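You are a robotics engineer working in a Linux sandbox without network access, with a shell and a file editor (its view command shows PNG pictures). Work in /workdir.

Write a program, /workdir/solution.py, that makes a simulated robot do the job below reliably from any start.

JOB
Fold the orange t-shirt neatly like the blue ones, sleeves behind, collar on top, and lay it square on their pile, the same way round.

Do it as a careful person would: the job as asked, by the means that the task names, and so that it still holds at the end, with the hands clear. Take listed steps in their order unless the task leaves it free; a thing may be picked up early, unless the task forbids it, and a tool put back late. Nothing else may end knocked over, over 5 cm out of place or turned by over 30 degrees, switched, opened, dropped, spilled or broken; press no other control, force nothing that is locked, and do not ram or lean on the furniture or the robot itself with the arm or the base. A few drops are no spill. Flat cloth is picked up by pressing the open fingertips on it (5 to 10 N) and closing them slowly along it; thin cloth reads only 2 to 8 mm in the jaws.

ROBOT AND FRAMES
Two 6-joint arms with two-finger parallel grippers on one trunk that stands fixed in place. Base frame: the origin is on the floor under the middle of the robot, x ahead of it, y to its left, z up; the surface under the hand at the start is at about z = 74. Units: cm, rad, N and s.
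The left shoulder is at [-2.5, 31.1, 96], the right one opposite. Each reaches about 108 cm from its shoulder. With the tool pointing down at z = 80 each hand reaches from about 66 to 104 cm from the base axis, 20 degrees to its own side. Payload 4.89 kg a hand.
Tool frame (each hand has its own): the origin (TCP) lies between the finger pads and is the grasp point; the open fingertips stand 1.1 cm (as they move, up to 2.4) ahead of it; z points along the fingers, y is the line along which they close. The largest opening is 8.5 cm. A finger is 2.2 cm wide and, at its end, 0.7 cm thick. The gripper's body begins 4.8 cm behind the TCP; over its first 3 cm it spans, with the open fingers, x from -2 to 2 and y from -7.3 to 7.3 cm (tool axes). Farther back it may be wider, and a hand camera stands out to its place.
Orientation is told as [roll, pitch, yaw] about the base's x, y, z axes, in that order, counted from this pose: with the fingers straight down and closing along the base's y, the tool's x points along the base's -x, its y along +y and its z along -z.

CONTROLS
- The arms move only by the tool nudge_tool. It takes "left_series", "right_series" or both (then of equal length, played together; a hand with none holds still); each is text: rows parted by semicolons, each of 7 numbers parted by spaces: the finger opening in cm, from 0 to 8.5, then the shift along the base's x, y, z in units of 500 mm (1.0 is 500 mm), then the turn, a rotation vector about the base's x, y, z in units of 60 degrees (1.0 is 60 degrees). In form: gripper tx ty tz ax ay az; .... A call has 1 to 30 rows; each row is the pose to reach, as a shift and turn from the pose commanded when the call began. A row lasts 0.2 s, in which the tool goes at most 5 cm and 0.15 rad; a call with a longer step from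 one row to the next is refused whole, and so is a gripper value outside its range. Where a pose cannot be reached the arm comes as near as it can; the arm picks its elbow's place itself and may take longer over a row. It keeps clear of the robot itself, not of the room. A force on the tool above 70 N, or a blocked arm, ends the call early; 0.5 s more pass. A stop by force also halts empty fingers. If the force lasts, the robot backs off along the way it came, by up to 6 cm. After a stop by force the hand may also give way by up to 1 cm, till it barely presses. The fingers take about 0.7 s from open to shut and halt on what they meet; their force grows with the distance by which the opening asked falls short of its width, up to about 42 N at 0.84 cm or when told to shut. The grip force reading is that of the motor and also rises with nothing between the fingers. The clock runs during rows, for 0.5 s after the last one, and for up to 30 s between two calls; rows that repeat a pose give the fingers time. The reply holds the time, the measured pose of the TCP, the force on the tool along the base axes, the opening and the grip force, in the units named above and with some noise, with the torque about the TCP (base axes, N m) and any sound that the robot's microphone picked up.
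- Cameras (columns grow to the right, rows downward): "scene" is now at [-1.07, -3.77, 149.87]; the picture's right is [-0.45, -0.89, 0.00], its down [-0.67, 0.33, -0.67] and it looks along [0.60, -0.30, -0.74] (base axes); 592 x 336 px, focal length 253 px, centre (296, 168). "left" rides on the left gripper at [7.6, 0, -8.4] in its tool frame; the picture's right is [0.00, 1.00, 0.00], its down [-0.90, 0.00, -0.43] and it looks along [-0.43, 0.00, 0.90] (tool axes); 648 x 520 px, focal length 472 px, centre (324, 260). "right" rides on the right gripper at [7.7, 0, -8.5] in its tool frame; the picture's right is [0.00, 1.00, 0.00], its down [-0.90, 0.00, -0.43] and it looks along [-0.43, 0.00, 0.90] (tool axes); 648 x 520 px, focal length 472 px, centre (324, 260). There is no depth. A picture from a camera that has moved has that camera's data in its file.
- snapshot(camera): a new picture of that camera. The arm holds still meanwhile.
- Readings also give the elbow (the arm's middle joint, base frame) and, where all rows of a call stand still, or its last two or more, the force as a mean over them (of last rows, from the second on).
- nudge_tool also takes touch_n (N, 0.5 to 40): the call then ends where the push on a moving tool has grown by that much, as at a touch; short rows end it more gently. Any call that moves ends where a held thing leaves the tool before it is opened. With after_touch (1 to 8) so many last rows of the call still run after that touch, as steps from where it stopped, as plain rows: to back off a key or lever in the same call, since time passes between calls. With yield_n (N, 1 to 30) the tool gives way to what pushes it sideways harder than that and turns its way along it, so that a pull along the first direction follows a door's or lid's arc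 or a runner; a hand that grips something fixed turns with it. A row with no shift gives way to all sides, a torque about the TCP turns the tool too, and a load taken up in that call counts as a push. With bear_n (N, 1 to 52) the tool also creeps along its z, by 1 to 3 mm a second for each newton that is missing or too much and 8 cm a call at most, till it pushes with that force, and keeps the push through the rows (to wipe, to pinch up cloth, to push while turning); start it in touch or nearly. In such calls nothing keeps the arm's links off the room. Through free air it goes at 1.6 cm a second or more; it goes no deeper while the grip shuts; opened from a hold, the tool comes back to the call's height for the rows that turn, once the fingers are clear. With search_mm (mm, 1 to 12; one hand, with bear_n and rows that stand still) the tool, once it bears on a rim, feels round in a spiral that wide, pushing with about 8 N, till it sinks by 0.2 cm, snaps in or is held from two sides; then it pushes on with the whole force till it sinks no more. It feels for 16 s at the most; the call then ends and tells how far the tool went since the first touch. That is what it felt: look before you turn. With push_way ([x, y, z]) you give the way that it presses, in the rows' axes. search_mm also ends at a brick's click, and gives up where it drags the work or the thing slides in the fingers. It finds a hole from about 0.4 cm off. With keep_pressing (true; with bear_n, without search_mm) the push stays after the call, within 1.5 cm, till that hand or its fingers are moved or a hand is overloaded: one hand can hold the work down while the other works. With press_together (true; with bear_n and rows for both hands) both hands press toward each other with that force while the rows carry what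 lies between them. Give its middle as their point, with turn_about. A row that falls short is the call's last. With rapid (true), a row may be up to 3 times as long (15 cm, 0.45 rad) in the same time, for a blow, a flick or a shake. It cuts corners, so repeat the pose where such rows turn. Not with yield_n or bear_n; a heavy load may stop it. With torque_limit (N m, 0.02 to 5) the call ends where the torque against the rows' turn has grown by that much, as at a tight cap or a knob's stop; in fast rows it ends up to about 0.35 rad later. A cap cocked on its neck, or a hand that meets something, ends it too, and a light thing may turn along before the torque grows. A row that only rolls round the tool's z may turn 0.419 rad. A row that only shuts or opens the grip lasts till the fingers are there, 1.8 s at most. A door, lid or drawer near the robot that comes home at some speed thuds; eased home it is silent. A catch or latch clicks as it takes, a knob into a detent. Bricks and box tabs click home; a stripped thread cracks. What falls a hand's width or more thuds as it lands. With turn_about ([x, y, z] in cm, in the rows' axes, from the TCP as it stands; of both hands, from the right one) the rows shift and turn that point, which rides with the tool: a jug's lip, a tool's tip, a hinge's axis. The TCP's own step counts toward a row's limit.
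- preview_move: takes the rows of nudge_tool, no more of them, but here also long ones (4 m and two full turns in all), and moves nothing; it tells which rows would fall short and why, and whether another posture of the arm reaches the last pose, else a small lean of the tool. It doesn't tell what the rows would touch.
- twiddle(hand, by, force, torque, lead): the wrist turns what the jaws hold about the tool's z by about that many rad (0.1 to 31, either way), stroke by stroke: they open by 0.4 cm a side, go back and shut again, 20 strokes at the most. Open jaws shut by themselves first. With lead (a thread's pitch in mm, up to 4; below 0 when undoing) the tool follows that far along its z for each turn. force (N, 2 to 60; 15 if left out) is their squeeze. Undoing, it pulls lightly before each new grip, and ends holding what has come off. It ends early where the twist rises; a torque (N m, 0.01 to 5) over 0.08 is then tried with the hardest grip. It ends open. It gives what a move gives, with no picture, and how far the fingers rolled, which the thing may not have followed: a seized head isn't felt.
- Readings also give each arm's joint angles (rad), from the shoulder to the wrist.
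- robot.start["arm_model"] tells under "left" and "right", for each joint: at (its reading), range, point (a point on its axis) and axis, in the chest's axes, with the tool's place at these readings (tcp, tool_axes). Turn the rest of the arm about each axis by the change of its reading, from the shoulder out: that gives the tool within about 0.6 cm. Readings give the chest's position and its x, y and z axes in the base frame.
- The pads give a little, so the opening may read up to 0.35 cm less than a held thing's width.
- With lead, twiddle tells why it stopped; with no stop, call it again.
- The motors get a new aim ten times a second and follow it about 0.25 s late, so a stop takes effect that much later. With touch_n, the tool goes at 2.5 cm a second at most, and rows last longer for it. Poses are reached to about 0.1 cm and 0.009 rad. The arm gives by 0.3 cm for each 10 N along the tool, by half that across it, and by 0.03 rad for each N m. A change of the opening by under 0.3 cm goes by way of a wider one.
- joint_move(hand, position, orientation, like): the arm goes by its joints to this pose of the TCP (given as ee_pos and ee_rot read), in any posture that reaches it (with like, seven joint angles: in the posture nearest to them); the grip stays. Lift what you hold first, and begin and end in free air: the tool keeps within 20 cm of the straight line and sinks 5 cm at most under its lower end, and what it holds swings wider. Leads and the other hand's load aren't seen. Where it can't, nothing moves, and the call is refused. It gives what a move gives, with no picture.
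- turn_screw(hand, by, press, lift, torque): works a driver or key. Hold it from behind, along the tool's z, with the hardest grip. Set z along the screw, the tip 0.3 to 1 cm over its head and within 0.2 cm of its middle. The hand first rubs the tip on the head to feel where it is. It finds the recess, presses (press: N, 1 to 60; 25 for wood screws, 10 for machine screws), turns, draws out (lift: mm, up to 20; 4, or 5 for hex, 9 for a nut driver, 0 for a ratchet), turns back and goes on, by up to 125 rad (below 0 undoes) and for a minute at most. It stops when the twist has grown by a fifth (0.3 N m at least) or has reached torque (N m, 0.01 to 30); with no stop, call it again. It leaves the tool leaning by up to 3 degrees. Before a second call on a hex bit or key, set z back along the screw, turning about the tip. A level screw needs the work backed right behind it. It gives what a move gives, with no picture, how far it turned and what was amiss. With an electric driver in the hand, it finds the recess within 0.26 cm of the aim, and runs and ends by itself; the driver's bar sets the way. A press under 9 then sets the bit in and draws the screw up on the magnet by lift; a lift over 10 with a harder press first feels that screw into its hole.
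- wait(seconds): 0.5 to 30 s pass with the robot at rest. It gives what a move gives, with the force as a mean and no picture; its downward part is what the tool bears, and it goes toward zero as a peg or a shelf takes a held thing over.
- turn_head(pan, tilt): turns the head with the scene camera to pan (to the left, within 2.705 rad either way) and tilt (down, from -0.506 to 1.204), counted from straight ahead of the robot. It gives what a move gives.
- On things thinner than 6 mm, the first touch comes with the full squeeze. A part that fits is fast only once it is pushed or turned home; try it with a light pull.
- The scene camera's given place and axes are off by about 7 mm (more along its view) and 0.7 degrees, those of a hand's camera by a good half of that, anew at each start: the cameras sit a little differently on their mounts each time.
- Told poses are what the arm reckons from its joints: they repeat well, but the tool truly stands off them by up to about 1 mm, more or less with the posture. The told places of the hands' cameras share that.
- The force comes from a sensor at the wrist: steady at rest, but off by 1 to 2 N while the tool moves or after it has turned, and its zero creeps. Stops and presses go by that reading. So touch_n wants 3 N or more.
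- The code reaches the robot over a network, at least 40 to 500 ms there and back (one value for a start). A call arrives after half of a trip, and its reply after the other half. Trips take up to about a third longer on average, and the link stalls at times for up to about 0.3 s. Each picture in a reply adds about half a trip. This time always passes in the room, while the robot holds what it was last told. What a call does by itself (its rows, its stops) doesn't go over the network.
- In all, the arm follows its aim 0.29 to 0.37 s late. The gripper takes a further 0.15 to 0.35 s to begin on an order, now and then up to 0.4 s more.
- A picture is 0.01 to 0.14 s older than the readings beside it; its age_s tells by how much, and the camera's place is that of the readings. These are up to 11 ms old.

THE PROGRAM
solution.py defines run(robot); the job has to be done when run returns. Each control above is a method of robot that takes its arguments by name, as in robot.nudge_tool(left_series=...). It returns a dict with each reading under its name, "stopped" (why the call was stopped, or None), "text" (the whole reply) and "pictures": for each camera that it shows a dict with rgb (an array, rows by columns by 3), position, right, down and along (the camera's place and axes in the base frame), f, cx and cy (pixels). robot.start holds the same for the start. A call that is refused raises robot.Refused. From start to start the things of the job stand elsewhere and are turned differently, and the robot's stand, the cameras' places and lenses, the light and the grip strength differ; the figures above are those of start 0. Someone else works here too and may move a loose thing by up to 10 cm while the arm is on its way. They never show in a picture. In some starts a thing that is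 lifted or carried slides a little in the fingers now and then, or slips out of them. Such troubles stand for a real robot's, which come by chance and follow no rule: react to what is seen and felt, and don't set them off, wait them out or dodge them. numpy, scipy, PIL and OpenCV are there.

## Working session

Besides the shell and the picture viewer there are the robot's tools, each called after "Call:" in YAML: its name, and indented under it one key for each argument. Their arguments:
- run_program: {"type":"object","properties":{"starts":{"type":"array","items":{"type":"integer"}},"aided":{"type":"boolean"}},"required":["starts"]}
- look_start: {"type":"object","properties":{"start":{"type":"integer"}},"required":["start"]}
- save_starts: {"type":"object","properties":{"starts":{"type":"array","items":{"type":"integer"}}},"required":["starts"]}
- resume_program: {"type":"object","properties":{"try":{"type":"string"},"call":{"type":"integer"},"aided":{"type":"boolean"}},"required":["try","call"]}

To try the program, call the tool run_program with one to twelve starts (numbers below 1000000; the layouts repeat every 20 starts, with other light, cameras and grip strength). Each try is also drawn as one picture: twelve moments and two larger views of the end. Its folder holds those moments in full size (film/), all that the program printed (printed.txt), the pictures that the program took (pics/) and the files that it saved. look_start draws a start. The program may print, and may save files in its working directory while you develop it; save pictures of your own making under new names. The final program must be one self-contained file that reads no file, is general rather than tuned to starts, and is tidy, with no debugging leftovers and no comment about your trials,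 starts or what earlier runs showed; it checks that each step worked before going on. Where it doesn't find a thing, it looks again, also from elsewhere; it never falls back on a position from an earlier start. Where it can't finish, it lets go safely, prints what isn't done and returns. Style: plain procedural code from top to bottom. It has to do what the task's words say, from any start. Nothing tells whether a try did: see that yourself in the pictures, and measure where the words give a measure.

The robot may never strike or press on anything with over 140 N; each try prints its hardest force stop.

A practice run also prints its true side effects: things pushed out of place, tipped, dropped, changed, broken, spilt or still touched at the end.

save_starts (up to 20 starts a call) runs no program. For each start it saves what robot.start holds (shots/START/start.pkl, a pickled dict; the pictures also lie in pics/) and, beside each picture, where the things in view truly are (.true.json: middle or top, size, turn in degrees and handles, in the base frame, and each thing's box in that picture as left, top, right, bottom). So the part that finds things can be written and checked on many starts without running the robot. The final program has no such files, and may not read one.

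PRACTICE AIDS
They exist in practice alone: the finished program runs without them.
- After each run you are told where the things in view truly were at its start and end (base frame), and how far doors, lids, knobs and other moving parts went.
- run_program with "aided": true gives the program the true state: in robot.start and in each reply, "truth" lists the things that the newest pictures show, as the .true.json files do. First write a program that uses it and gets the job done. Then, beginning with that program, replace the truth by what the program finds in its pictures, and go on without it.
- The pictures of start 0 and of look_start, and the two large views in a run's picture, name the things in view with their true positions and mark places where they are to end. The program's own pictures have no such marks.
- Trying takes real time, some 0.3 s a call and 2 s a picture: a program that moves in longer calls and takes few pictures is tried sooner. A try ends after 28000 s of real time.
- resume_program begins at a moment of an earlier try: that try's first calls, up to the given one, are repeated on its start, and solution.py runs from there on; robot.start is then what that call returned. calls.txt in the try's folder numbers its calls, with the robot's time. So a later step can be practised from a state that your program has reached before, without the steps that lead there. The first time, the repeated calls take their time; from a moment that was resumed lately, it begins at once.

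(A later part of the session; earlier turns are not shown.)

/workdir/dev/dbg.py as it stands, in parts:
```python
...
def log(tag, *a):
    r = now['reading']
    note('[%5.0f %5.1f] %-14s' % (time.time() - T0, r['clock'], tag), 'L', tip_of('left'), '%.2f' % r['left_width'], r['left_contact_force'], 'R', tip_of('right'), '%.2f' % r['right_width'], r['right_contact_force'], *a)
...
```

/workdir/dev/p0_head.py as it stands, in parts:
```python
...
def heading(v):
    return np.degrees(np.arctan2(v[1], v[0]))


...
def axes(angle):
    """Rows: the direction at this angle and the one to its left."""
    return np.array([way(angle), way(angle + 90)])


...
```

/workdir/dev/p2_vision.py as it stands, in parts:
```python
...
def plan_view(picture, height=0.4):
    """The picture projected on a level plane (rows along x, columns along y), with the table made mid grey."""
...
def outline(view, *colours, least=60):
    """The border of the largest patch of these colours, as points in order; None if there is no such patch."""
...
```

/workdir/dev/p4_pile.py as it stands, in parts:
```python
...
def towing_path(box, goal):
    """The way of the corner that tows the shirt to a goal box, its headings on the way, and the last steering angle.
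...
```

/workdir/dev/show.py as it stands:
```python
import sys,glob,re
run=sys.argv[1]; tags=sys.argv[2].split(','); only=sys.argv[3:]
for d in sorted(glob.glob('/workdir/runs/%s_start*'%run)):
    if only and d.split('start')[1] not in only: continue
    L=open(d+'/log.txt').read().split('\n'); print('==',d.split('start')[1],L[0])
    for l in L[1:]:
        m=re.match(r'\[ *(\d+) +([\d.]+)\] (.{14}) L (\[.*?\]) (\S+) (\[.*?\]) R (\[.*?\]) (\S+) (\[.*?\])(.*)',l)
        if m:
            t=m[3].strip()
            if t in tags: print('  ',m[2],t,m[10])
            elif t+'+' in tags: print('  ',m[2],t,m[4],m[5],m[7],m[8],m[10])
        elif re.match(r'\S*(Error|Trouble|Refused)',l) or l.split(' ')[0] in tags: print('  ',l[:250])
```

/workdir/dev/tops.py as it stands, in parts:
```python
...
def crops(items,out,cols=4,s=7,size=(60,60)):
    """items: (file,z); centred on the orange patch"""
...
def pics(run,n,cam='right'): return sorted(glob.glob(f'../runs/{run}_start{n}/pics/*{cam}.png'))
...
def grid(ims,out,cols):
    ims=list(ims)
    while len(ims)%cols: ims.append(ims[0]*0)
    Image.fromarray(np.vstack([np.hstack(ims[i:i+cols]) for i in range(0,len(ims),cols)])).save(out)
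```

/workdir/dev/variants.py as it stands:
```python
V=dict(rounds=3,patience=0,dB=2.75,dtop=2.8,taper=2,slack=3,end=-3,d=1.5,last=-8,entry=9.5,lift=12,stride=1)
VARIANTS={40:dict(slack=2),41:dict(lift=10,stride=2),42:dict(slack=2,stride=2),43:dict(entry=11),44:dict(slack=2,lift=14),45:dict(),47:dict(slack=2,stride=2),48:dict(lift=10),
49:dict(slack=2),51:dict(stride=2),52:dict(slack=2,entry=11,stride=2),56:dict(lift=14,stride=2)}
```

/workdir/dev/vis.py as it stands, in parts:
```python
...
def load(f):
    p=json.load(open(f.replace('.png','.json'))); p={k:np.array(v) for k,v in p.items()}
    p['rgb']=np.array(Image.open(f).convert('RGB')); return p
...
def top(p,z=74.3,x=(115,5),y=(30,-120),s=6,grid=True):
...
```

View /tmp/a.png

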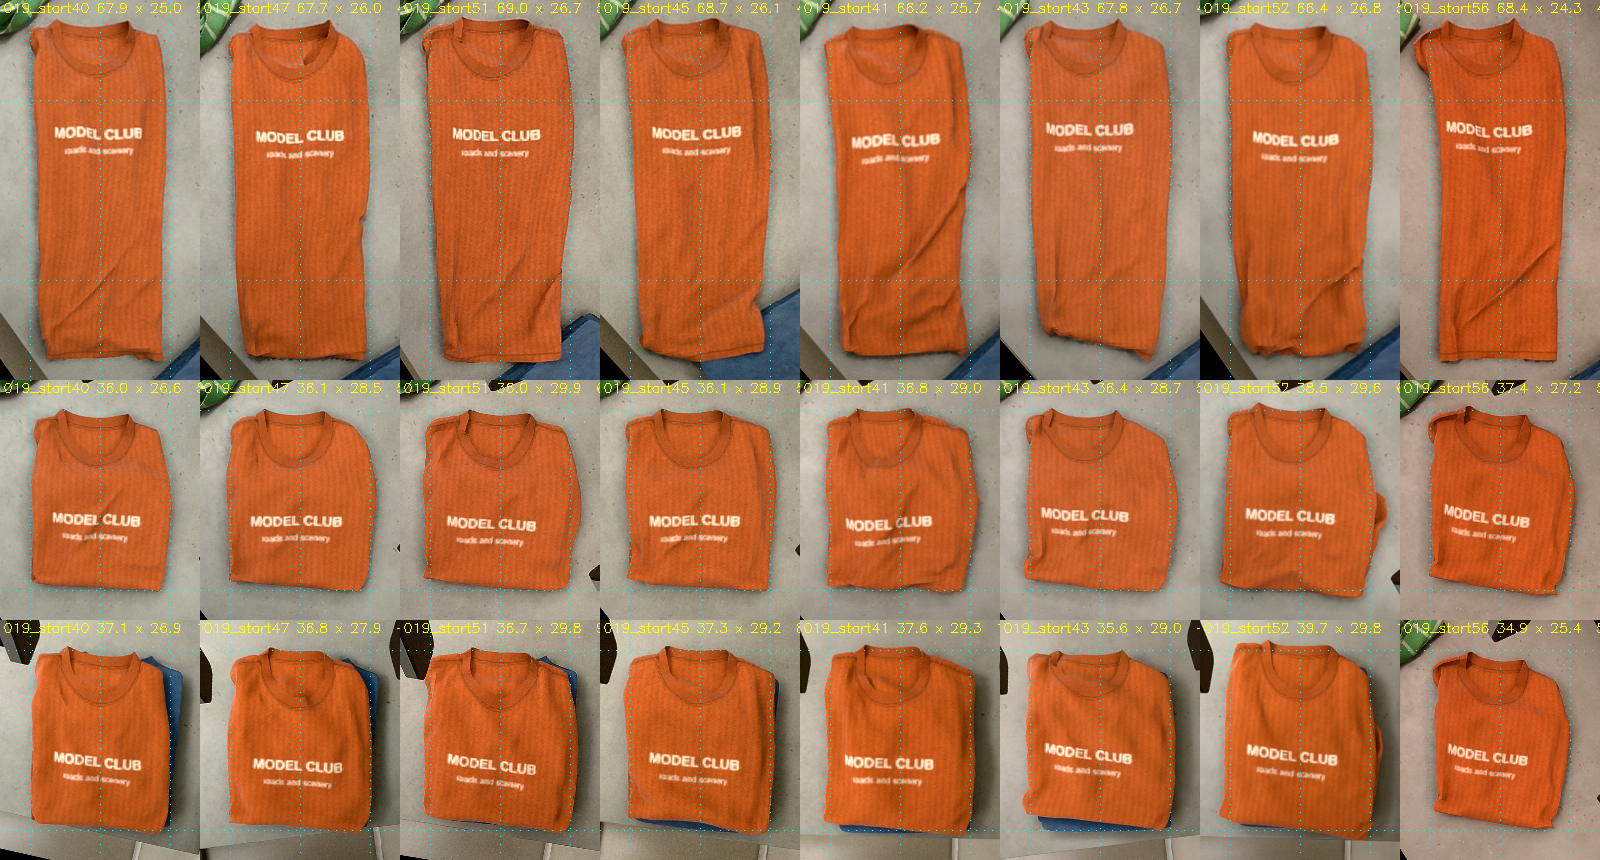

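```bash
cd /workdir/dev; python3 show.py 019 package,expected,pile,steering,end 40 47 51 45 41 43 52; python3 show.py 018 package,pile,steering,end | head -90
```

```text
== 40 40 {'slack': 2}
   138.8 package  [67.1, -30.8] 57.0 36.0 26.6
   143.4 pile  [52.7, -89.8] 9.3 35.6 27.5
   154.2 expected  [50.1, -82.8] 31.3 35.6 27.5
   156.5 pile  [50.2, -82.4] 30.4 35.6 27.5
   steering -5.0 [42.4, -100.1] 30.4
   175.9 pile  [50.3, -82.2] 29.2 35.6 27.5
   175.9 end  [-0.8, 2.0] 6.7 37.3 27.0 4.5
   188.1 pile  [51.8, -89.6] 6.6 35.6 27.5
   188.1 end  [-0.8, 1.9] 6.0 37.1 26.9 4.2
== 41 41 {'lift': 10, 'stride': 2}
   154.1 package  [69.8, -28.9] 48.9 36.8 29.0
   159.0 pile  [51.0, -83.0] 3.5 35.9 27.7
   170.5 expected  [49.5, -76.5] 23.5 35.9 27.7
   173.1 pile  [49.4, -76.0] 22.5 35.9 27.7
   steering -7.9 [39.3, -93.7] 22.5
   192.5 pile  [49.4, -75.8] 23.3 35.9 27.7
   192.5 end  [1.0, 0.2] -1.2 38.0 29.3 2.4
   205.3 pile  [50.6, -82.6] 3.7 35.9 27.7
   205.3 end  [0.9, -0.2] -2.6 37.6 29.3 2.4
== 43 43 {'entry': 11}
   135.0 package  [67.0, -27.5] 54.4 36.4 28.7
   139.5 pile  [49.2, -84.1] -3.5 35.5 27.4
   150.1 expected  [47.4, -74.8] 24.5 35.5 27.4
   152.6 pile  [47.2, -74.5] 22.9 35.5 27.4
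   steering -5.6 [37.4, -92.0] 22.9
   172.3 pile  [47.1, -74.1] 23.6 35.5 27.4
   172.3 end  [0.9, 0.3] -1.4 35.8 29.1 1.6
   184.2 pile  [48.2, -83.9] -4.9 35.5 27.4
   184.2 end  [1.0, 0.3] -1.8 35.6 29.0 1.7
== 45 45 {}
   151.1 package  [67.8, -21.3] 51.7 36.1 28.9
   155.0 pile  [53.0, -69.0] -10.5 35.7 27.5
   165.9 expected  [50.6, -65.9] 3.5 35.7 27.5
   168.6 pile  [51.0, -65.8] 4.8 35.7 27.5
   steering -45.0 [36.5, -79.9] 6.4
   190.2 pile  [50.3, -66.8] 2.7 35.7 27.5
   190.2 end  [0.5, 1.0] 5.4 37.3 29.2 3.6
   <run_path>.Trouble: the right hand fell short
== 47 47 {'slack': 2, 'stride': 2}
   140.6 package  [68.5, -24.1] 52.9 36.1 28.5
   145.5 pile  [52.7, -82.0] -9.9 35.5 27.4
   158.4 expected  [51.0, -70.0] 26.1 35.5 27.4
   161.0 pile  [51.2, -69.6] 24.6 35.5 27.4
   steering -8.7 [42.0, -87.2] 24.6
   179.2 pile  [51.0, -69.5] 24.0 35.5 27.4
   179.2 end  [-0.4, 1.6] 7.0 37.3 28.1 4.1
   193.3 pile  [51.8, -81.1] -12.7 35.5 27.4
   193.3 end  [-0.4, 1.1] 6.0 36.8 27.9 3.2
== 51 51 {'stride': 2}
   136.8 package  [65.4, -35.4] 61.8 36.0 29.9
   141.2 pile  [47.8, -89.8] 5.9 35.6 27.5
   151.1 expected  [46.5, -84.5] 21.9 35.6 27.5
   154.2 pile  [46.7, -84.6] 22.0 35.6 27.5
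   steering -4.6 [37.1, -102.4] 22.0
   173.2 pile  [46.7, -84.0] 19.8 35.6 27.5
   173.2 end  [-0.7, 1.0] 7.2 37.1 30.0 4.4
   184.2 pile  [47.2, -89.4] 3.4 35.6 27.5
   184.2 end  [-0.6, 0.8] 5.9 36.7 29.8 3.8
== 52 52 {'slack': 2, 'entry': 11, 'stride': 2}
   153.5 package  [63.0, -35.1] 59.6 38.5 29.6
   157.1 pile  [52.4, -90.1] 2.9 35.8 27.7
   167.6 expected  [49.6, -81.1] 30.9 35.8 27.7
   169.9 pile  [49.0, -80.0] 26.6 35.8 27.7
   steering -15.1 [39.6, -99.0] 26.6
   187.3 pile  [49.2, -79.1] 26.3 35.8 27.7
   187.3 end  [-0.4, -0.5] -0.3 39.9 29.8 2.5
   199.7 pile  [51.7, -89.8] 2.0 35.8 27.7
   199.7 end  [-0.5, -0.5] -0.9 39.7 29.8 2.6
== 40 40 {'end': -9.5, 'F': 35, 'H': 20}
   127.3 package  [62.5, -37.4] 59.5 35.9 29.8
   131.5 pile  [52.7, -89.8] 9.3 35.7 27.5
   142.8 pile  [51.3, -84.8] 25.8 35.7 27.5
   steering [-20.3, -11.3] -140.6 [43.6, -101.5]
   169.3 pile  [51.4, -84.5] 24.9 35.7 27.5
   169.3 end  [-0.3, 2.8] 8.6 37.0 28.9
   180.6 pile  [51.9, -88.9] 4.9 35.7 27.5
   180.6 end  [-0.2, 2.7] 7.2 36.7 28.7
== 45 45 {'end': -2, 'F': 38, 'H': 24, 'last': -15}
   139.3 package  [67.7, -20.4] 50.9 36.0 29.8
   143.6 pile  [53.0, -69.0] -10.6 35.6 27.5
   156.9 pile  [52.7, -59.3] 17.2 35.6 27.5
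   <run_path>.Trouble: the right hand holds no cloth
== 46 46 {'inward': 0, 'bite': (3.5, 2.3), 'end': -2, 'F': 38, 'H': 24}
   131.1 package  [68.3, -28.0] 61.5 37.9 28.9
   135.4 pile  [58.5, -81.8] -11.9 35.7 27.7
   148.3 pile  [58.0, -71.1] 19.6 35.7 27.7
   steering [-17.0, -24.8] -141.9 [47.5, -87.7]
   175.0 pile  [58.6, -70.3] 17.9 35.7 27.7
   175.0 end  [0.2, 1.2] 4.3 37.7 29.4
   187.9 pile  [58.0, -78.8] -15.2 35.7 27.7
   187.9 end  [0.1, 1.0] 2.8 37.6 29.4
== 49 49 {'inward': 0, 'bite': (2.0, 2.3), 'even': True}
   <run_path>.Trouble: the left hand fell short
== 50 50 {'last': 0, 'end': -2, 'F': 38, 'H': 24}
   127.3 package  [65.9, -32.6] 55.5 36.8 30.6
   131.4 pile  [47.2, -80.8] -10.1 35.8 27.6
   143.3 pile  [47.2, -73.6] 12.6 35.8 27.6
   steering [-30.8, -11.4] -140.5 [35.5, -88.7]
   168.2 pile  [47.3, -73.4] 12.8 35.8 27.6
   168.2 end  [0.8, 2.0] 3.3 37.0 29.9
   179.3 pile  [46.3, -79.8] -14.6 35.8 27.6
   179.3 end  [1.1, 1.8] 1.4 36.8 29.8
== 51 51 {'inward': 0, 'bite': (3.5, 2.3), 'last': 0, 'height': 6}
   131.0 package  [62.1, -36.5] 64.9 35.8 30.0
   135.2 pile  [47.9, -89.9] 5.9 35.6 27.4
   146.1 pile  [47.1, -85.9] 19.6 35.6 27.4
   steering [-35.0, -4.1] -138.6 [37.8, -102.7]
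   172.7 pile  [44.3, -91.1] 17.8 35.6 27.4
   172.7 end  [3.2, 5.5] 8.1 33.8 28.4
   183.3 pile  [43.6, -96.1] -0.8 35.6 27.4
   183.3 end  [3.7, 5.8] 5.7 33.0 27.8
== 53 53 {'last': -15}
   138.8 package  [72.4, -27.0] 61.5 34.8 29.1
   143.3 pile  [61.1, -75.8] -3.1 36.2 28.0
   156.4 pile  [60.7, -68.5] 18.3 36.2 28.0
   steering [-20.8, -23.3] -140.4 [51.2, -83.6]
   184.8 pile  [60.7, -68.4] 18.0 36.2 28.0
   184.8 end  [0.1, 2.3] 6.3 36.4 28.7
   197.1 pile  [60.3, -73.6] -4.0 36.2 28.0
   197.1 end  [0.2, 2.2] 6.0 36.2 28.7
== 54 54 {'inward': 0, 'bite': (2.0, 2.3), 'even': True, 'last': 0, 'height': 8.5}
   138.2 package  [68.0, -32.8] 63.9 36.6 29.6
   142.0 pile  [56.5, -84.1] 4.8 36.4 28.0
   155.0 pile  [56.5, -81.5] 16.5 36.4 28.0
   steering [-16.3, -25.3] -142.5 [44.5, -98.1]
   182.9 pile  [56.5, -81.3] 16.7 36.4 28.0
   182.9 end  [1.5, 2.0] 2.6 37.4 29.1
   195.0 pile  [56.6, -84.5] 3.3 36.4 28.0
   195.0 end  [1.5, 1.8] 2.0 37.1 29.1
== 55 55 {'inward': 0, 'bite': (3.5, 2.3), 'last': -15}
   128.8 package  [63.7, -37.6] 66.2 37.0 29.3
   132.3 pile  [57.4, -89.4] -5.2 35.9 27.9
   144.0 pile  [57.0, -81.6] 20.3 35.9 27.9
   steering [-15.5, -29.3] -140.5 [47.2, -98.4]
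   169.7 pile  [53.3, -87.6] 11.6 35.9 27.9
   169.7 end  [4.4, 6.1] 12.7 33.8 27.9
   180.3 pile  [51.5, -94.4] -12.3 35.9 27.9
   180.3 end  [4.6, 6.7] 15.1 33.9 27.7
== 57 57 {'height': 6}
   140.4 package  [66.3, -25.5] 52.0 35.6 29.5
   145.7 pile  [48.0, -79.1] -8.7 35.6 27.6
   158.7 pile  [47.8, -70.8] 12.3 35.6 27.6
   steering [-16.8, -19.5] -140.7 [36.5, -85.1]
   188.6 pile  [42.7, -76.7] 5.4 35.6 27.6
   188.6 end  [5.1, 5.9] 8.8 33.6 28.0
   200.6 pile  [40.3, -82.7] -15.9 35.6 27.6
   200.6 end  [5.4, 6.3] 10.1 33.4 27.6
== 58 58 {'last': 0, 'height': 8.5}
   130.8 package  [65.2, -30.9] 59.3 36.2 29.5
   135.1 pile  [48.7, -83.7] 5.4 35.2 27.2
   145.9 pile  [48.1, -79.7] 18.6 35.2 27.2
   steering [-25.0, -10.4] -141.2 [38.1, -95.2]
   172.9 pile  [48.2, -79.5] 18.1 35.2 27.2
   172.9 end  [1.3, 2.0] 3.9 36.3 29.1
   183.5 pile  [48.2, -83.4] 3.5 35.2 27.2
   183.5 end  [1.3, 1.8] 2.4 36.0 28.9
== 59 59 {'end': -2, 'F': 38, 'H': 24, 'height': 8.5}
   136.5 package  [70.6, -28.9] 67.6 36.7 28.1
```

```bash
cd /workdir/dev; cat fit4.py; sed -n '/^def tow/,/^def push/p' old/p4_pile.py | sed -n '/^def tow(/,$p'; ls ../runs/018_start40/pics ../runs/019_start40/film; python3 show.py 019 pinch+ 40 47 51 45 41 43 52 | awk '/==/ || $1>160' | cut -c1-120
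```

```text
from fit3 import *
F=[]
for n in (40,46,50,53,54,58,59,51,55,57):
    grip=np.array(logs('018',n,'corner')[0][0]); pl=logs('018',n,'pile'); pile=(np.array(pl[1][0]),pl[1][1]); pk=logs('018',n,'package')[0]; pk=(np.array(pk[0]),pk[1])
    path,ang,st=towing_path(grip,pk,pile)
    o=outline(plan_view(load(pics('018',n)[2]),3),'blue'); o=carried(o,fit_box(o),pile)
    out=[]
    for f,g,z in zip(pics('018',n,'left')[-2:],(path[-8],path[-1]),(4.2,5)):
        p=load(f); F.append(f); pb=fit_box(follow_pile(plan_view(p,3),o),20); b=outline(plan_view(p,z),'orange'); box=fit_box(b,25)
        if z<5:
            ax=g+26*unit(middle(b)-g); h0=heading(ax-g)
            for q in polyline(path[-8:],.1): ax=q+26*unit(ax-q)
            t=heading(ax-path[-1])-h0; box=(carried(box[0],(g,0),(path[-1],t)),box[1]+t)
        out+=['| pile',(pb[0]-pile[0]).round(1),round(pb[1]-pile[1],1),'err',((box[0]-pile[0])@axes(pile[1]).T).round(1),round(box[1]-pile[1],1)]
    b=outline(plan_view(load(pics('018',n)[-2]),5.3),'orange'); box=fit_box(b,25)
    print(n,*out,'|| pile',(pl[2][0]-pile[0]).round(1),round(pl[2][1]-pile[1],1),((box[0]-pile[0])@axes(pile[1]).T).round(1),round(box[1]-pile[1],1))
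crops([(f,78.5) for f in F[0::2]],'/tmp/a.png',5,5,(64,60))
../runs/018_start40/pics:
000_left.json
000_left.png
000_right.json
000_right.png
000_scene.json
000_scene.png
002_right.json
002_right.png
005_right.json
005_right.png
007_right.json
007_right.png
014_left.json
014_left.png
025_right.json
025_right.png
034_right.json
034_right.png
047_right.json
047_right.png
057_right.json
057_right.png
059_right.json
059_right.png
066_right.json
066_right.png
072_left.json
072_left.png
075_left.json
075_left.png
080_right.json
080_right.png
086_right.json
086_right.png

../runs/019_start40/film:
00_0s.png
01_14s.png
02_32s.png
03_47s.png
04_59s.png
05_75s.png
06_87s.png
07_110s.png
08_129s.png
09_148s.png
10_176s.png
11_188s.png
== 40 40 {'slack': 2}
   165.6 pinch [39.9, 24.0, 106.0] 8.52 [68.0, -48.2, 74.6] 0.60  0.2
== 41 41 {'lift': 10, 'stride': 2}
   183.1 pinch [39.9, 24.0, 106.0] 8.52 [68.7, -47.2, 74.3] 0.24  -0.2
== 43 43 {'entry': 11}
   161.8 pinch [40.0, 24.0, 106.0] 8.50 [67.8, -45.7, 74.4] 0.20  2.6
== 45 45 {}
   178.8 pinch [40.0, 24.0, 106.0] 8.51 [67.8, -39.4, 74.4] 0.65  -0.0
   <run_path>.Trouble: the right hand fell short
== 47 47 {'slack': 2, 'stride': 2}
   170.5 pinch [40.0, 24.0, 106.0] 8.47 [68.8, -42.0, 74.5] 0.55  0.5
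== 51 51 {'stride': 2}
   163.0 pinch [40.0, 23.9, 106.0] 8.51 [69.1, -53.4, 74.3] 0.30  0.2
== 52 52 {'slack': 2, 'entry': 11, 'stride': 2}
   178.8 pinch [40.0, 24.0, 106.0] 8.53 [65.3, -54.2, 74.4] 0.68  -0.5
```

```bash
cd /workdir/dev; cat > c3.py <<'E'
from tops import *
F=[pics('018',n,'left')[-2] for n in (40,46,50,53,54,58,59,55)]
crops([(f,78.2) for f in F],'/tmp/a.png',4,6,(66,62))
print(load(F[0])['position'])
E
python3 c3.py; grep -n "left" old/p4_pile.py; cat mock.py | head -80; cat m1.py
```

```text
[ 55.23  -9.24 133.73]
45:    """Press on the pile at its collar and draw that end to the left."""
96:    travel({"left": [pose("left", (room["front"] + 24, room["left"] - 18), 54, -80, 8.5, least=20, toward=-90)]})
97:    peek('left'); log('towing', angles[-8])
99:    peek('left'); log('towed')
101:    travel({"left": [parked()]})
"""Kinematic stand-in: checks row limits and reach, replays given pictures."""
import pickle, numpy as np, sys
from scipy.spatial.transform import Rotation as R
from vis import load
class Robot:
    class Refused(Exception): pass
    def __init__(s, n, pics, G):
        s.start = pickle.load(open('../shots/%d/start.pkl' % n, 'rb')); s.r = dict(s.start); s.pics = pics; s.G = G
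    def nudge_tool(s, **k):
        r = dict(s.r)
        for h in ('left', 'right'):
            if h + '_series' not in k: continue
            rows = np.array([[float(x) for x in t.split()] for t in k[h + '_series'].split(';')]); assert len(rows) <= 30
            if 'touch_n' in k: rows = rows[:max(1, len(rows) // 2)]
            p0, r0 = np.array(r[h + '_ee_pos']), R.from_euler('xyz', r[h + '_ee_rot']); p, q = p0, r0; worst = 0
            for w in rows:
                p1, q1 = p0 + w[1:4] * 50, R.from_rotvec(w[4:] * np.pi / 3) * r0
                m = 3 if k.get('rapid') else 1
                assert np.linalg.norm(p1 - p) <= 5 * m and (q1 * q.inv()).magnitude() <= .15 * m and 0 <= w[0] <= 8.5, (p1 - p, w)
                p, q = p1, q1; a = q.apply([0, 0, -1]); e = s.G['extension'](h, p + 2.4 * a, a)
                if e > worst: worst, at = e, p
            if worst > 81.5: print('   REACH', h, round(worst, 1), at.round())
            r[h + '_ee_pos'], r[h + '_ee_rot'], r[h + '_width'] = list(p), list(q.as_euler('xyz')), max(w[0], .5)
        r['clock'] += .2 * len(rows) + .8; s.r = r; return r
    def wait(s, seconds): s.r['clock'] += seconds; return s.r
    def turn_head(s, **k): return s.r
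    def snapshot(s, camera):
        if camera == 'scene': return {'pictures': {'scene': None}}
        f = s.pics.pop(0); f = f() if callable(f) else f; return {'pictures': {camera: load(f) if isinstance(f, str) else synth(f)}}
def synth(poly):
    import cv2
    im = np.full((900, 900, 3), 128, 'u1'); p = dict(position=np.array([60, -45, 574.]), right=np.array([0, -1., 0]), down=np.array([-1., 0, 0]), along=np.array([0, 0, -1.]), f=2500, cx=450, cy=450)
    cv2.fillPoly(im, [np.int32(np.c_[450 - (poly[:, 1] + 45) * 5, 450 - (poly[:, 0] - 60) * 5])], (200, 80, 30)); p['rgb'] = im; return p
def shirt(G, c, ang, half=99, low=0):
    H = G['HALF_SHIRT']; P = G['polyline'](np.r_[H, H[::-1] * [1, -1]]); P[:, 1] = P[:, 1].clip(-half, half); P[:, 0] = P[:, 0].clip(low, 99) - 65
    return P @ G['axes'](ang) + c
from mock import *
import os,glob
for n in map(int,sys.argv[1:]):
    G={}; exec(open('../solution.py').read(),G); G['note']=lambda *a: print(n,*[np.round(x,1).tolist() if isinstance(x,(np.ndarray,float)) else x for x in a if not isinstance(x,list)])
    G['peek']=lambda *a:None; G['follow_pile']=lambda v,p:p
    fp=G['find_print']; calls=[]
    G['find_print']=lambda v,b: b if calls else None
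    r=max((sorted(glob.glob('../runs/%s_start%d/pics/*right.png'%k)) for k in (('010',n%20),('012',n%20),('013',n%20+20),('015',n%20+40))),key=lambda p:min(len(p),3))
    pics=[r[1],r[2],r[1],'../runs/005_start1/pics/008_left.png',shirt(G,(58,-48),-140),shirt(G,(105,-30),2)]
    sp=G['strip_place']
    def onp(x,y,t):
        return lambda: (lambda g: shirt(G,G['on']((G['on'](g,x,y),g[1]+t),18,0),g[1]+t,14,29))(G['pile_box']())
    def place():
        calls.append(1)
        c,a=sp(); pics.extend([shirt(G,c,a,13.5),shirt(G,c-3*G['way'](a),a+2,14,28.5),r[2],r[2],onp(5,6,8),onp(0,0,0),onp(0,0,0),onp(0,0,0)]); return c,a
    G['strip_place']=place
    G['run'](Robot(n,pics,G))
```

View /tmp/a.png

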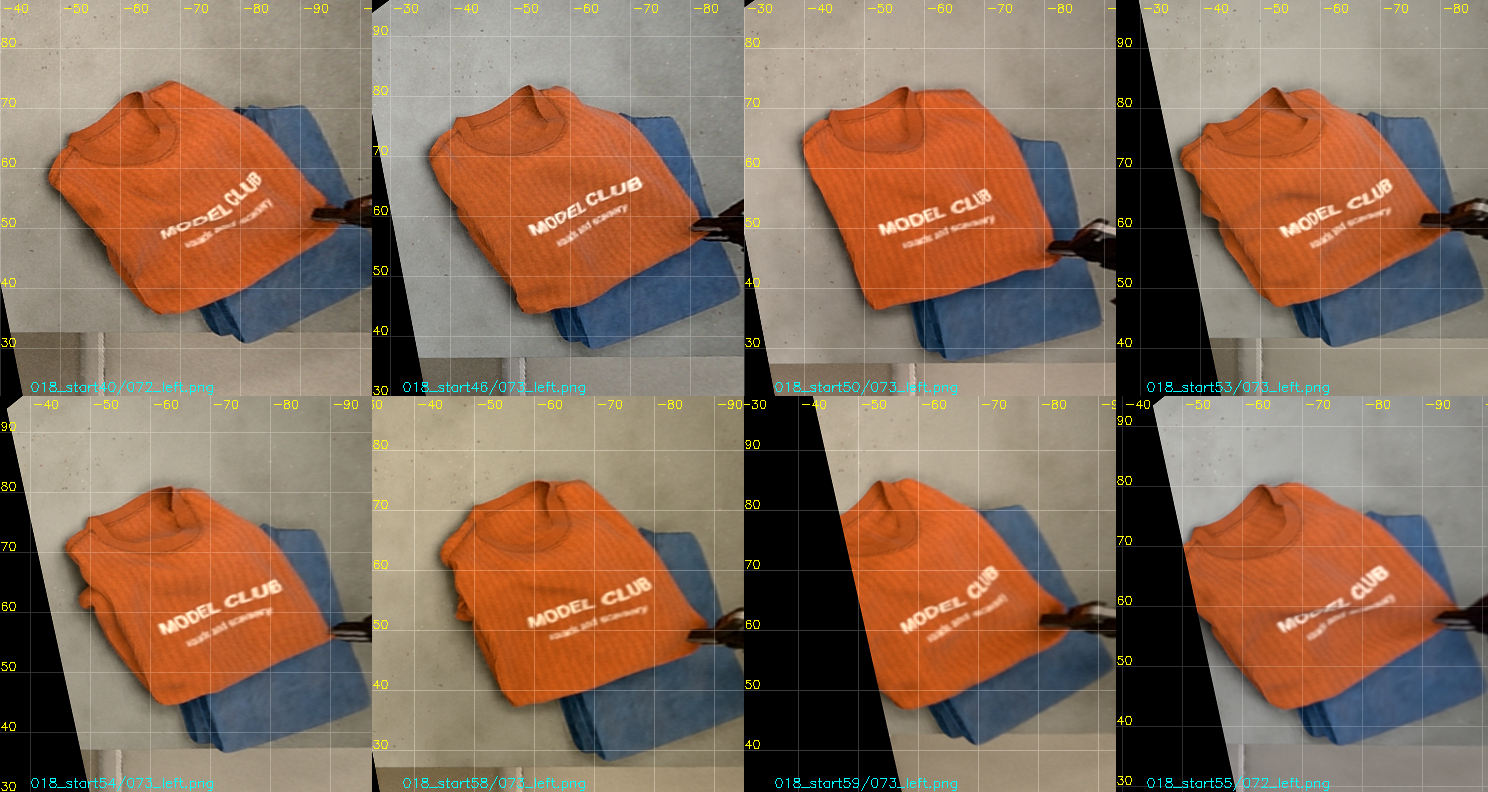

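```bash
cd /workdir/dev; cat fit3.py; sed -n '/^def towing_path/,/^def swung/p' old/p4_pile.py; sed -n '84,102p' old/p4_pile.py
```

```text
from tops import *
import re
exec(''.join(open(f).read() for f in ('variants.py','p0_head.py','p1_motion.py','p2_vision.py','p3_steps.py','p4_pile.py')))
def fit_box2(border,near):
    c,a,L,W=fit_box(border,near)
    for _ in range(2):
        l=(border-c)@axes(a).T
        fl=[l[(abs(l[:,0]+1.5)<0.39*L)&(s*l[:,1]>0)] for s in (1,-1)]; end=l[(l[:,0]<0)&(abs(l[:,1])<0.4*W)]
        sl=[np.polyfit(*f.T,1) for f in fl]; e=np.polyfit(end[:,1],end[:,0],1)
    return np.degrees([sl[0][0],sl[1][0],-e[0]]).round(1)
def logs(run,n,tag):
    return [eval('['+re.sub(r'(?<=[\d\]]) (?=[-\d\[])',',',m[2].strip())+']')+[eval(m[1])] for l in open(f'../runs/{run}_start{n}/log.txt') if (m:=re.match(r'\[[^]]*\] '+tag+r' +L .* R (\[.*?\]) \S+ \[.*?\](.*)',l))]
def pr(view,b,box):
    p=find_print(view,b); l=(p-box[0])@axes(box[1]).T; 
    r=cv2.minAreaRect(np.float32(l)); return np.round(r[0],1),round(wrap(r[2],90),1)
if __name__=='__main__':
  D=[]
  for n in (40,46,50,53,54,58,59):
    P=pics('018',n); v=plan_view(load(P[7]),1.6); b=outline(v,'orange'); box=fit_box(b,60)
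    v2=plan_view(load(P[-2]),5.5); b2=outline(v2,'orange'); box2=fit_box(b2,20)
    grip=np.array(logs('018',n,'corner')[0][0]); pile=logs('018',n,'pile')[1]; pile=(np.array(pile[0]),pile[1]); pk=logs('018',n,'package')[0]; pk=(np.array(pk[0]),pk[1])
    path,ang,st=towing_path(grip,pk,pile)
    c0,c1=middle(b),middle(b2)
    print(n,'before',fit_box2(b,60),pr(v,b,box),'after',fit_box2(b2,20),pr(v2,b2,box2),'grip',((grip-box[0])@axes(box[1]).T).round(1),((path[-1]-box2[0])@axes(box2[1]).T).round(1),'cen',((c0-box[0])@axes(box[1]).T).round(1),((c1-box2[0])@axes(box2[1]).T).round(1))
    D.append((grip,c0,path,c1,st))
  for L in (22,24,26,28,30):
    e=[]
    for grip,c0,path,c1,st in D:
        ax=grip+L*unit(c0-grip)
        for p in polyline(np.r_[[grip],path],.1): ax=p+L*unit(ax-p)
        e.append(heading(c1-path[-1])-heading(ax-path[-1]))
    print(L,np.round(e,1),np.mean(e).round(1),np.std(e).round(1))
def towing_path(grip, box, goal):
    """The way for a grip that tows the shirt from its box to a goal box, the shirt's headings, and the steering.

    The shirt follows the grip like a trailer whose axle lies a little beyond its middle.
    """
    diagonal = heading(grip - box[0]) - box[1]

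    def curve(first, last, length):
        steering = np.linspace(first, last, 24)
        turns = np.degrees(np.sin(np.radians(steering)) * length / 24 / V['trail'])
        angles = box[1] + np.cumsum(turns)
        return grip + np.cumsum(way(angles - turns / 2 + diagonal + steering).T, 0) * length / 24, angles

    def misfit(guess):
        path, angles = curve(*guess)
        return [*(path[-1] - carried(grip, box, goal)), angles[-1] - goal[1]]

    best = least_squares(misfit, [-10, -10, np.linalg.norm(goal[0] - box[0])]).x
    return *curve(*best), best[:2]


def needed_swing(grip, box, border):
    for turn in range(0, 56):
        goal = swung(pile_box(), turn, 19)
        clear = -depth_in(border, carried(room["pile"][::5], pile_box(), goal)).max()
        if clear < 1 or towing_path(grip, box, goal)[2][1] > V['last']:
            break
    note('swing', turn, clear, towing_path(grip, box, goal)[2])
    return turn


def swing_pile(turn):
    """Press on the pile at its collar and draw that end to the left."""
    box = pile_box()
    spots = [on(swung(box, part, 19), 14, 0) for part in np.linspace(0, turn, 2 + turn // 2)]
    travel({"right": [pose("right", spots[0], height, 0, 0.0) for height in (14, PILE_TOP + 1, PILE_TOP)]})
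    play({"right": [pose("right", spot, PILE_TOP, 0, 0.0) for spot in spots[:1] * 3 + spots]}, bear_n=8)
    log('swung')
    travel({"right": [shifted("right", [0, 0, 10])]})
    room["pile"] = carried(room["pile"], box, swung(box, turn, 19))
    log('expected', *pile_box())


def push_pile(turn):
    box = pile_box()

    def station(part, gap, height):
        at = swung(box, part, 18.5)
        return pose("right", on(at, 12, box[3] / 2 + gap), height, at[1], 0.0, 25, at[1] - 90)

    travel({"right": [station(0, 5, 12), station(0, 5, 2), station(0, 4, 0.5)]})
    travel({"right": [station(part, 1.2, 0.5) for part in np.linspace(0, turn, 2 + int(-turn / 2))]}, step=1.4)
    log('pushed')
    travel({"right": [station(turn, 3, 0.5), station(turn, 6, 12)]})
    room["pile"] = carried(room["pile"], box, swung(box, turn, 18.5))
    log('expected', *pile_box())


def check_on_pile():
    border = seen(outline(plan_view(look_at_pile(), PILE_TOP + 1.4), "orange"), "the folded shirt")
    pile = pile_box()
    box = fit_box(border, pile[1])
    log('end', (box[0] - pile[0]) @ axes(pile[1]).T, box[1] - pile[1], box[2], box[3])


def lay_on_pile(centre, angle):
    border = seen(outline(plan_view(look_down_at(centre), 1.4), "orange"), "the folded shirt")
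    box = fit_box(border, angle)
    log('package', *box)
    look_at_pile()
    home = pile_box()
    inward = box[1] + V['inward']
    grip = on(box, V['bite'][0] - box[2] / 2, V['bite'][1] - box[3] / 2)
    swing_pile(needed_swing(grip, box, border))
    look_at_pile()
    pinch({"right": (grip, inward, -10)}, opening=6, surface=0.7, tilt=0 if V['even'] else 12, even=V['even'])
    log('corner', grip)
    check_hold("right")
    path, angles, steering = towing_path(grip, box, pile_box())
    note('steering', steering, heading(grip - box[0]) - box[1], path[-1])
    heights = np.interp(np.linalg.norm(path - path[-1], axis=1), [0, 6, 36, 46, 60], [PILE_TOP + 1.2, PILE_TOP + 1.8, V['height'], V['height'], 3])
    poses = [pose("right", point, height, angle + V['inward'] - 90) for point, height, angle in zip(path, heights, angles)]
    travel({"right": [pose("right", grip, heights[0] - 1, inward - 90)] + poses[:-7]}, step=3.5)
    travel({"left": [pose("left", (room["front"] + 24, room["left"] - 18), 54, -80, 8.5, least=20, toward=-90)]})
    peek('left'); log('towing', angles[-8])
    travel({"right": poses[-7:]}, step=3.5)
    peek('left'); log('towed')
    let_go({"right": angles[-1] + V['inward'] + 180}, 5)
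    travel({"left": [parked()]})
    check_on_pile()
    push_pile(min(-2, home[1] - pile_box()[1]))
    check_on_pile()

    inward = box[1] + V['inward']
    grip = on(box, V['bite'][0] - box[2] / 2, V['bite'][1] - box[3] / 2)
    swing_pile(needed_swing(grip, box, border))
    look_at_pile()
    pinch({"right": (grip, inward, -10)}, opening=6, surface=0.7, tilt=0 if V['even'] else 12, even=V['even'])
    log('corner', grip)
    check_hold("right")
    path, angles, steering = towing_path(grip, box, pile_box())
    note('steering', steering, heading(grip - box[0]) - box[1], path[-1])
    heights = np.interp(np.linalg.norm(path - path[-1], axis=1), [0, 6, 36, 46, 60], [PILE_TOP + 1.2, PILE_TOP + 1.8, V['height'], V['height'], 3])
    poses = [pose("right", point, height, angle + V['inward'] - 90) for point, height, angle in zip(path, heights, angles)]
    travel({"right": [pose("right", grip, heights[0] - 1, inward - 90)] + poses[:-7]}, step=3.5)
    travel({"left": [pose("left", (room["front"] + 24, room["left"] - 18), 54, -80, 8.5, least=20, toward=-90)]})
    peek('left'); log('towing', angles[-8])
    travel({"right": poses[-7:]}, step=3.5)
    peek('left'); log('towed')
    let_go({"right": angles[-1] + V['inward'] + 180}, 5)
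    travel({"left": [parked()]})
    check_on_pile()
```

```bash
cd /workdir/dev; cat > fit5.py <<'E'
from tops import *
import re
exec(''.join(open('old/'+f).read() for f in ('variants.py','p0_head.py','p1_motion.py','p2_vision.py','p3_steps.py','p4_pile.py')))
def logs(run,n,tag):
    return [eval('['+re.sub(r'(?<=[\d\]]) (?=[-\d\[])',',',m[2].strip())+']')+[eval(m[1])] for l in open(f'../runs/{run}_start{n}/log.txt') if (m:=re.match(r'\[[^]]*\] '+tag+r' +L .* R (\[.*?\]) \S+ \[.*?\](.*)',l))]
def tail_of(border, angle):
    local = border @ axes(angle).T
    far = local[:,0].max()
    return np.array([far, local[local[:,0] > far - K, 1].max()]) @ axes(angle)
for K in (10,18):
  for n in (40,46,50,53,54,58,59,51,55,57):
    grip=np.array(logs('018',n,'corner')[0][0]); pl=logs('018',n,'pile'); pile=(np.array(pl[1][0]),pl[1][1]); pk=logs('018',n,'package')[0]; pk=(np.array(pk[0]),pk[1])
    path,ang,st=towing_path(grip,pk,pile)
    b0=outline(plan_view(load(pics('018',n)[7]),1.8),'orange'); ref=heading(tail_of(b0,pk[1])-grip)-pk[1]
    out=[]
    for f,g,a0,z in zip(pics('018',n,'left')[-2:]+[pics('018',n)[-2]],(path[-8],path[-1],path[-1]),(ang[-8],ang[-1],ang[-1]),(1.8,4.8,5)):
        b=outline(plan_view(load(f),z),'orange'); a=a0
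        for _ in range(4): a=heading(tail_of(b,a)-g)-ref
        out.append(round(a-a0,1))
    e=logs('018',n,'end')[0]
    print(n,out,'box',round(e[1]+pl[2][1]-pile[1],1),e[0])
E
ls old; python3 fit5.py; python3 -c "
import pickle;s=pickle.load(open('../shots/40/start.pkl','rb'));print(s['arm_model']['left'])"
```

```text
p0_head.py
p1_motion.py
p2_vision.py
p3_steps.py
p4_pile.py
variants.py
40 [np.float64(3.6), np.float64(5.9), np.float64(3.8)] box 7.7 [-0.3, 2.8]
46 [np.float64(1.7), np.float64(1.6), np.float64(2.2)] box 2.6 [0.2, 1.2]
50 [np.float64(0.9), np.float64(3.6), np.float64(2.0)] box 3.5 [0.8, 2.0]
53 [np.float64(1.4), np.float64(5.1), np.float64(4.7)] box 6.0 [0.1, 2.3]
54 [np.float64(-0.9), np.float64(8.1), np.float64(1.2)] box 2.8 [1.5, 2.0]
58 [np.float64(-1.0), np.float64(8.6), np.float64(2.3)] box 3.4 [1.3, 2.0]
59 [np.float64(-19.6), np.float64(0.5), np.float64(1.3)] box 2.2 [0.2, 1.3]
51 [np.float64(3.1), np.float64(9.7), np.float64(6.9)] box 6.3 [3.2, 5.5]
55 [np.float64(-0.2), np.float64(3.9), np.float64(4.8)] box 4.0 [4.4, 6.1]
57 [np.float64(-1.3), np.float64(3.7), np.float64(2.7)] box 1.9 [5.1, 5.9]
40 [np.float64(3.5), np.float64(7.8), np.float64(5.0)] box 7.7 [-0.3, 2.8]
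46 [np.float64(1.8), np.float64(4.1), np.float64(3.1)] box 2.6 [0.2, 1.2]
50 [np.float64(0.7), np.float64(3.8), np.float64(1.7)] box 3.5 [0.8, 2.0]
53 [np.float64(2.1), np.float64(5.3), np.float64(3.9)] box 6.0 [0.1, 2.3]
54 [np.float64(0.3), np.float64(5.4), np.float64(0.6)] box 2.8 [1.5, 2.0]
58 [np.float64(0.9), np.float64(7.1), np.float64(1.6)] box 3.4 [1.3, 2.0]
59 [np.float64(-17.6), np.float64(1.9), np.float64(2.9)] box 2.2 [0.2, 1.3]
51 [np.float64(4.9), np.float64(7.9), np.float64(4.9)] box 6.3 [3.2, 5.5]
55 [np.float64(0.5), np.float64(6.2), np.float64(4.3)] box 4.0 [4.4, 6.1]
57 [np.float64(-0.7), np.float64(5.1), np.float64(2.3)] box 1.9 [5.1, 5.9]
{'at': [0.69394, 0.38048, 0.0, 1.42541, 1.80642, 1.57149, 0.69516], 'range': [[-2.96706, 2.96706], [-1.65806, 1.95477], [0.0, 0.0], [0.03491, 2.86234], [-1.15192, 4.76475], [-2.96706, 2.96706], [-3.05433, 3.05433]], 'point': [[6.0, 42.0, 0.0], [-2.83, 31.39, 0.0], [-2.83, 31.39, 0.0], [17.69, 31.36, 39.46], [46.99, 6.98, 30.32], [38.87, -2.78, 30.32], [46.56, -9.17, 20.32]], 'axis': [[0.0, 0.0, -1.0], [0.6396, 0.7687, 0.0], [0.0, 0.0, 0.0], [0.6396, 0.7687, 0.0], [-0.6396, -0.7687, 0.0], [0.7687, -0.6396, 0.0003], [-0.0006, -0.0003, 1.0]], 'slides': [False, False, False, False, False, False, False], 'tcp': [46.57, -9.17, 6.12], 'tool_axes': [[-1.0, -0.0011, -0.0006], [-0.0011, 1.0, 0.0003], [0.0006, 0.0003, -1.0]]}
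```

```bash
cd /workdir/dev; cat > c4.py <<'E'
from tops import *
import re
run=sys.argv[1]; ims=[]
for n in sys.argv[2:]:
    f=pics(run,n)[5]
    L=open(f'../runs/{run}_start{n}/log.txt').read().split('\n')
    i=[k for k,l in enumerate(L) if '] hem  ' in l][0]; m=re.search(r' L (\[.*?\]).* R (\[.*?\])',L[i+1]); l,r=eval(m[1]),eval(m[2])
    s=7; cx,cy=int(r[0])+18,int(l[1])-12
    im=top(load(f),74.4,(cx+26,cx-26),(cy+28,cy-28),s); im=np.clip(im*(170/np.percentile(im[im.max(2)>45],80)),0,255).astype('u1')
    for p in (r,l): cv2.circle(im,(int((cy+28-p[1])*s),int((cx+26-p[0])*s)),3,(0,255,255),-1)
    cv2.putText(im,str(n),(30,30),0,.7,(255,255,0),2); ims.append(im)
grid(ims,'/tmp/a.png',4)
E
python3 c4.py 019 40 47 51 45 41 43 52 56
```

```text
(no output)
```

View /tmp/a.png

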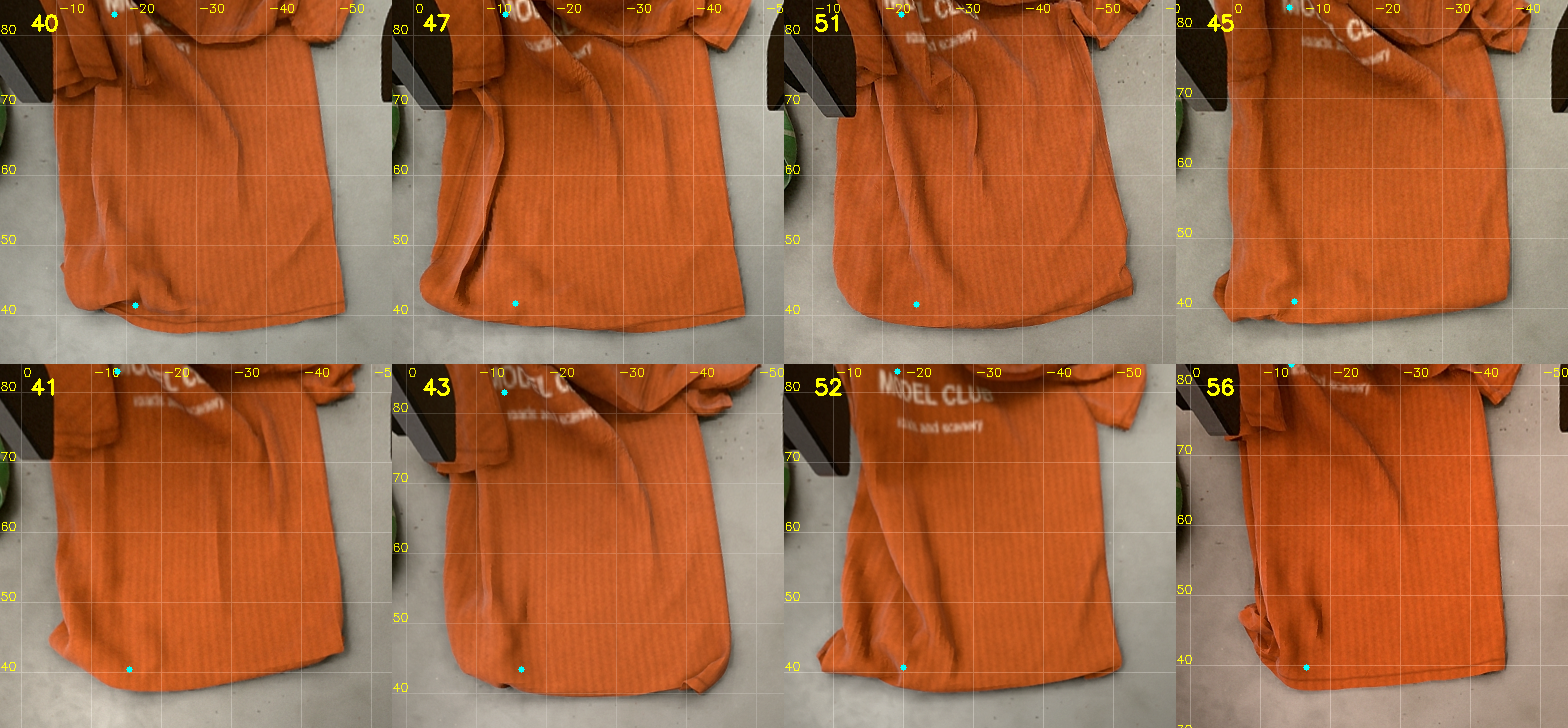

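```bash
cd /workdir/dev; python3 c4.py 018 40 45 46 49 50 51 53 54 55 57 58 59; python3 - <<'E'
from PIL import Image
im=Image.open('/tmp/a.png'); im.resize((im.width*5//6,im.height*5//6)).save('/tmp/a.png')
E
python3 show.py 018 span,survey,diagonal,collar | paste - - - - - | cut -c1-230| sed 's/{.*}//'; python3 show.py 019 survey,diagonal,collar | grep -v Trouble | paste - - - -  | cut -c1-230| sed 's/{.*}//'
```

```text
== 40 40 	   6.8 survey  32.6 -114.8 -3.2 [52.7, -89.9] 9.2 35.7 27.5	   39.8 diagonal 	   51.2 collar  [61.9, -50.0] -144.5 1.5 1637.5 False	   89.4 span  61.5
== 45 45 	   6.8 survey  30.2 -101.6 6.8 [53.0, -69.0] -10.5 35.6 27.5	   43.6 diagonal 	   55.8 collar  [55.9, -43.2] -142.6 2.0 1834.4 False	   97.3 span  61.0
   <run_path>.Trouble: the right hand holds no cloth	== 46 46 	   6.5 survey  35.4 -110.2 1.2 [58.6, -81.8] -11.9 35.7 27.7	   41.5 diagonal 	   53.5 collar  [61.8, -51
   92.3 span  61.3	== 49 49 	   7.2 survey  30.4 -124.4 -12.8 [53.0, -99.2] -12.3 35.9 27.1	   42.8 diagonal 	   56.7 collar  [56.8, -62.0] -140.5 2.1 1800.2 False
   98.1 span  63.2	   <run_path>.Trouble: the left hand fell short	== 50 50 	   5.9 survey  25.8 -113.2 -3.8 [47.2, -80.9] -10.0 35.8 27.6	   38.7 diagonal 
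   50.1 collar  [53.7, -54.5] -141.3 1.6 1797.7 False	   90.2 span  60.4	== 51 51 	   5.9 survey  26.4 -119.4 -7.8 [47.9, -89.8] 5.8 35.6 27.4	   40.2 diagonal 
   53.1 collar  [55.2, -57.8] -137.3 1.5 1823.9 False	   91.5 span  58.7	== 53 53 	   6.7 survey  41.4 -107.0 3.2 [61.1, -75.9] -3.2 36.2 28.0	   43.5 diagonal 
   56.7 collar  [68.0, -46.1] -136.3 1.6 2009.2 False	   98.1 span  60.2	== 54 54 	   7.0 survey  36.2 -115.4 -3.2 [56.5, -84.1] 4.8 36.4 28.0	   45.3 diagon
   57.5 collar  [62.8, -58.4] -136.3 1.9 2019.0 False	   98.4 span  63.1	== 55 55 	   6.4 survey  35.2 -119.6 -8.0 [57.4, -89.4] -5.2 35.9 27.9	   40.0 diagonal 
   51.6 collar  [61.6, -59.1] -141.7 2.1 1879.9 False	   91.0 span  62.6	== 57 57 	   6.8 survey  25.6 -109.2 1.8 [48.1, -79.1] -8.6 35.6 27.6	   45.2 diagonal 
   57.3 collar  [52.5, -48.9] -138.1 2.2 1901.6 False	   100.3 span  62.1	== 58 58 	   6.2 survey  26.0 -114.6 -3.6 [48.7, -83.7] 5.4 35.2 27.2	   41.7 diagonal 
   54.0 collar  [53.4, -54.3] -140.4 1.6 1782.8 False	   92.3 span  61.0	== 59 59 	   7.0 survey  40.6 -111.6 -2.8 [62.7, -80.2] 4.5 35.4 27.4	   42.8 diagonal 
   56.4 collar  [69.3, -48.2] -146.5 2.3 1662.9 False	   97.4 span  62.5			
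== 40 40 	   6.4 survey  31.2 -114.6 -3.2 [52.8, -89.9] 9.2 35.6 27.5	   41.8 diagonal  69.0	   53.4 collar  [60.2, -50.0] -144.9 1.4 1697.9 False
== 41 41 	   8.9 survey  31.6 -110.2 1.2 [51.1, -83.0] 3.5 35.9 27.7	   50.4 diagonal  72.4	   62.7 collar  [59.2, -48.6] -142.8 1.8 1806.9 False
== 42 42 	   6.4 survey  35.2 -114.6 -4.0 [57.2, -85.8] -4.2 35.2 27.3	   45.5 diagonal  74.5	   57.2 collar  [60.9, -56.5] -140.2 2.5 1817.0 False
== 43 43 	   6.3 survey  26.4 -110.2 1.0 [49.1, -84.1] -3.6 35.5 27.4	   42.3 diagonal  70.9	   53.6 collar  [55.0, -50.5] -136.4 1.6 1866.0 False
== 44 44 	   6.1 survey  20.6 -109.8 1.4 [42.0, -80.9] 11.0 35.7 27.6	   44.1 diagonal  74.9	   58.2 collar  [47.2, -49.9] -143.0 2.2 1761.0 False
== 45 45 	   6.8 survey  30.2 -101.6 6.8 [53.0, -69.0] -10.5 35.7 27.5	   47.1 diagonal  68.5	   61.9 collar  [58.9, -37.3] -146.2 2.5 1638.6 False
== 47 47 	   6.7 survey  31.0 -109.4 1.8 [52.7, -82.0] -9.9 35.5 27.4	   43.9 diagonal  68.8	   55.5 collar  [60.2, -44.7] -142.9 1.7 1701.7 False
== 48 48 	   6.0 survey  20.0 -110.0 1.6 [40.8, -84.6] -6.2 35.7 27.6	   43.7 diagonal  76.3	   54.9 collar  [46.4, -51.8] -140.9 2.3 1807.2 False
== 49 49 	   8.1 survey  30.4 -124.4 -12.8 [53.0, -99.3] -12.6 35.8 27.2	   47.7 diagonal  74.6	   60.0 collar  [57.6, -64.8] -141.0 2.7 1770.1 False
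== 51 51 	   5.9 survey  28.2 -119.4 -7.8 [47.9, -89.8] 5.8 35.6 27.5	   41.7 diagonal  69.6	   53.8 collar  [56.3, -57.2] -139.3 2.6 1841.0 False
== 52 52 	   7.7 survey  29.8 -115.6 -4.2 [52.4, -90.1] 2.9 35.8 27.7	   48.7 diagonal  74.9	   61.8 collar  [55.6, -55.9] -143.5 3.0 1825.7 False
== 56 56 	   7.2 survey  26.2 -110.2 0.6 [46.8, -84.8] -6.3 35.3 27.2	   47.1 diagonal  70.7	   59.2 collar  [55.8, -47.5] -143.0 1.7 1682.1 False
```

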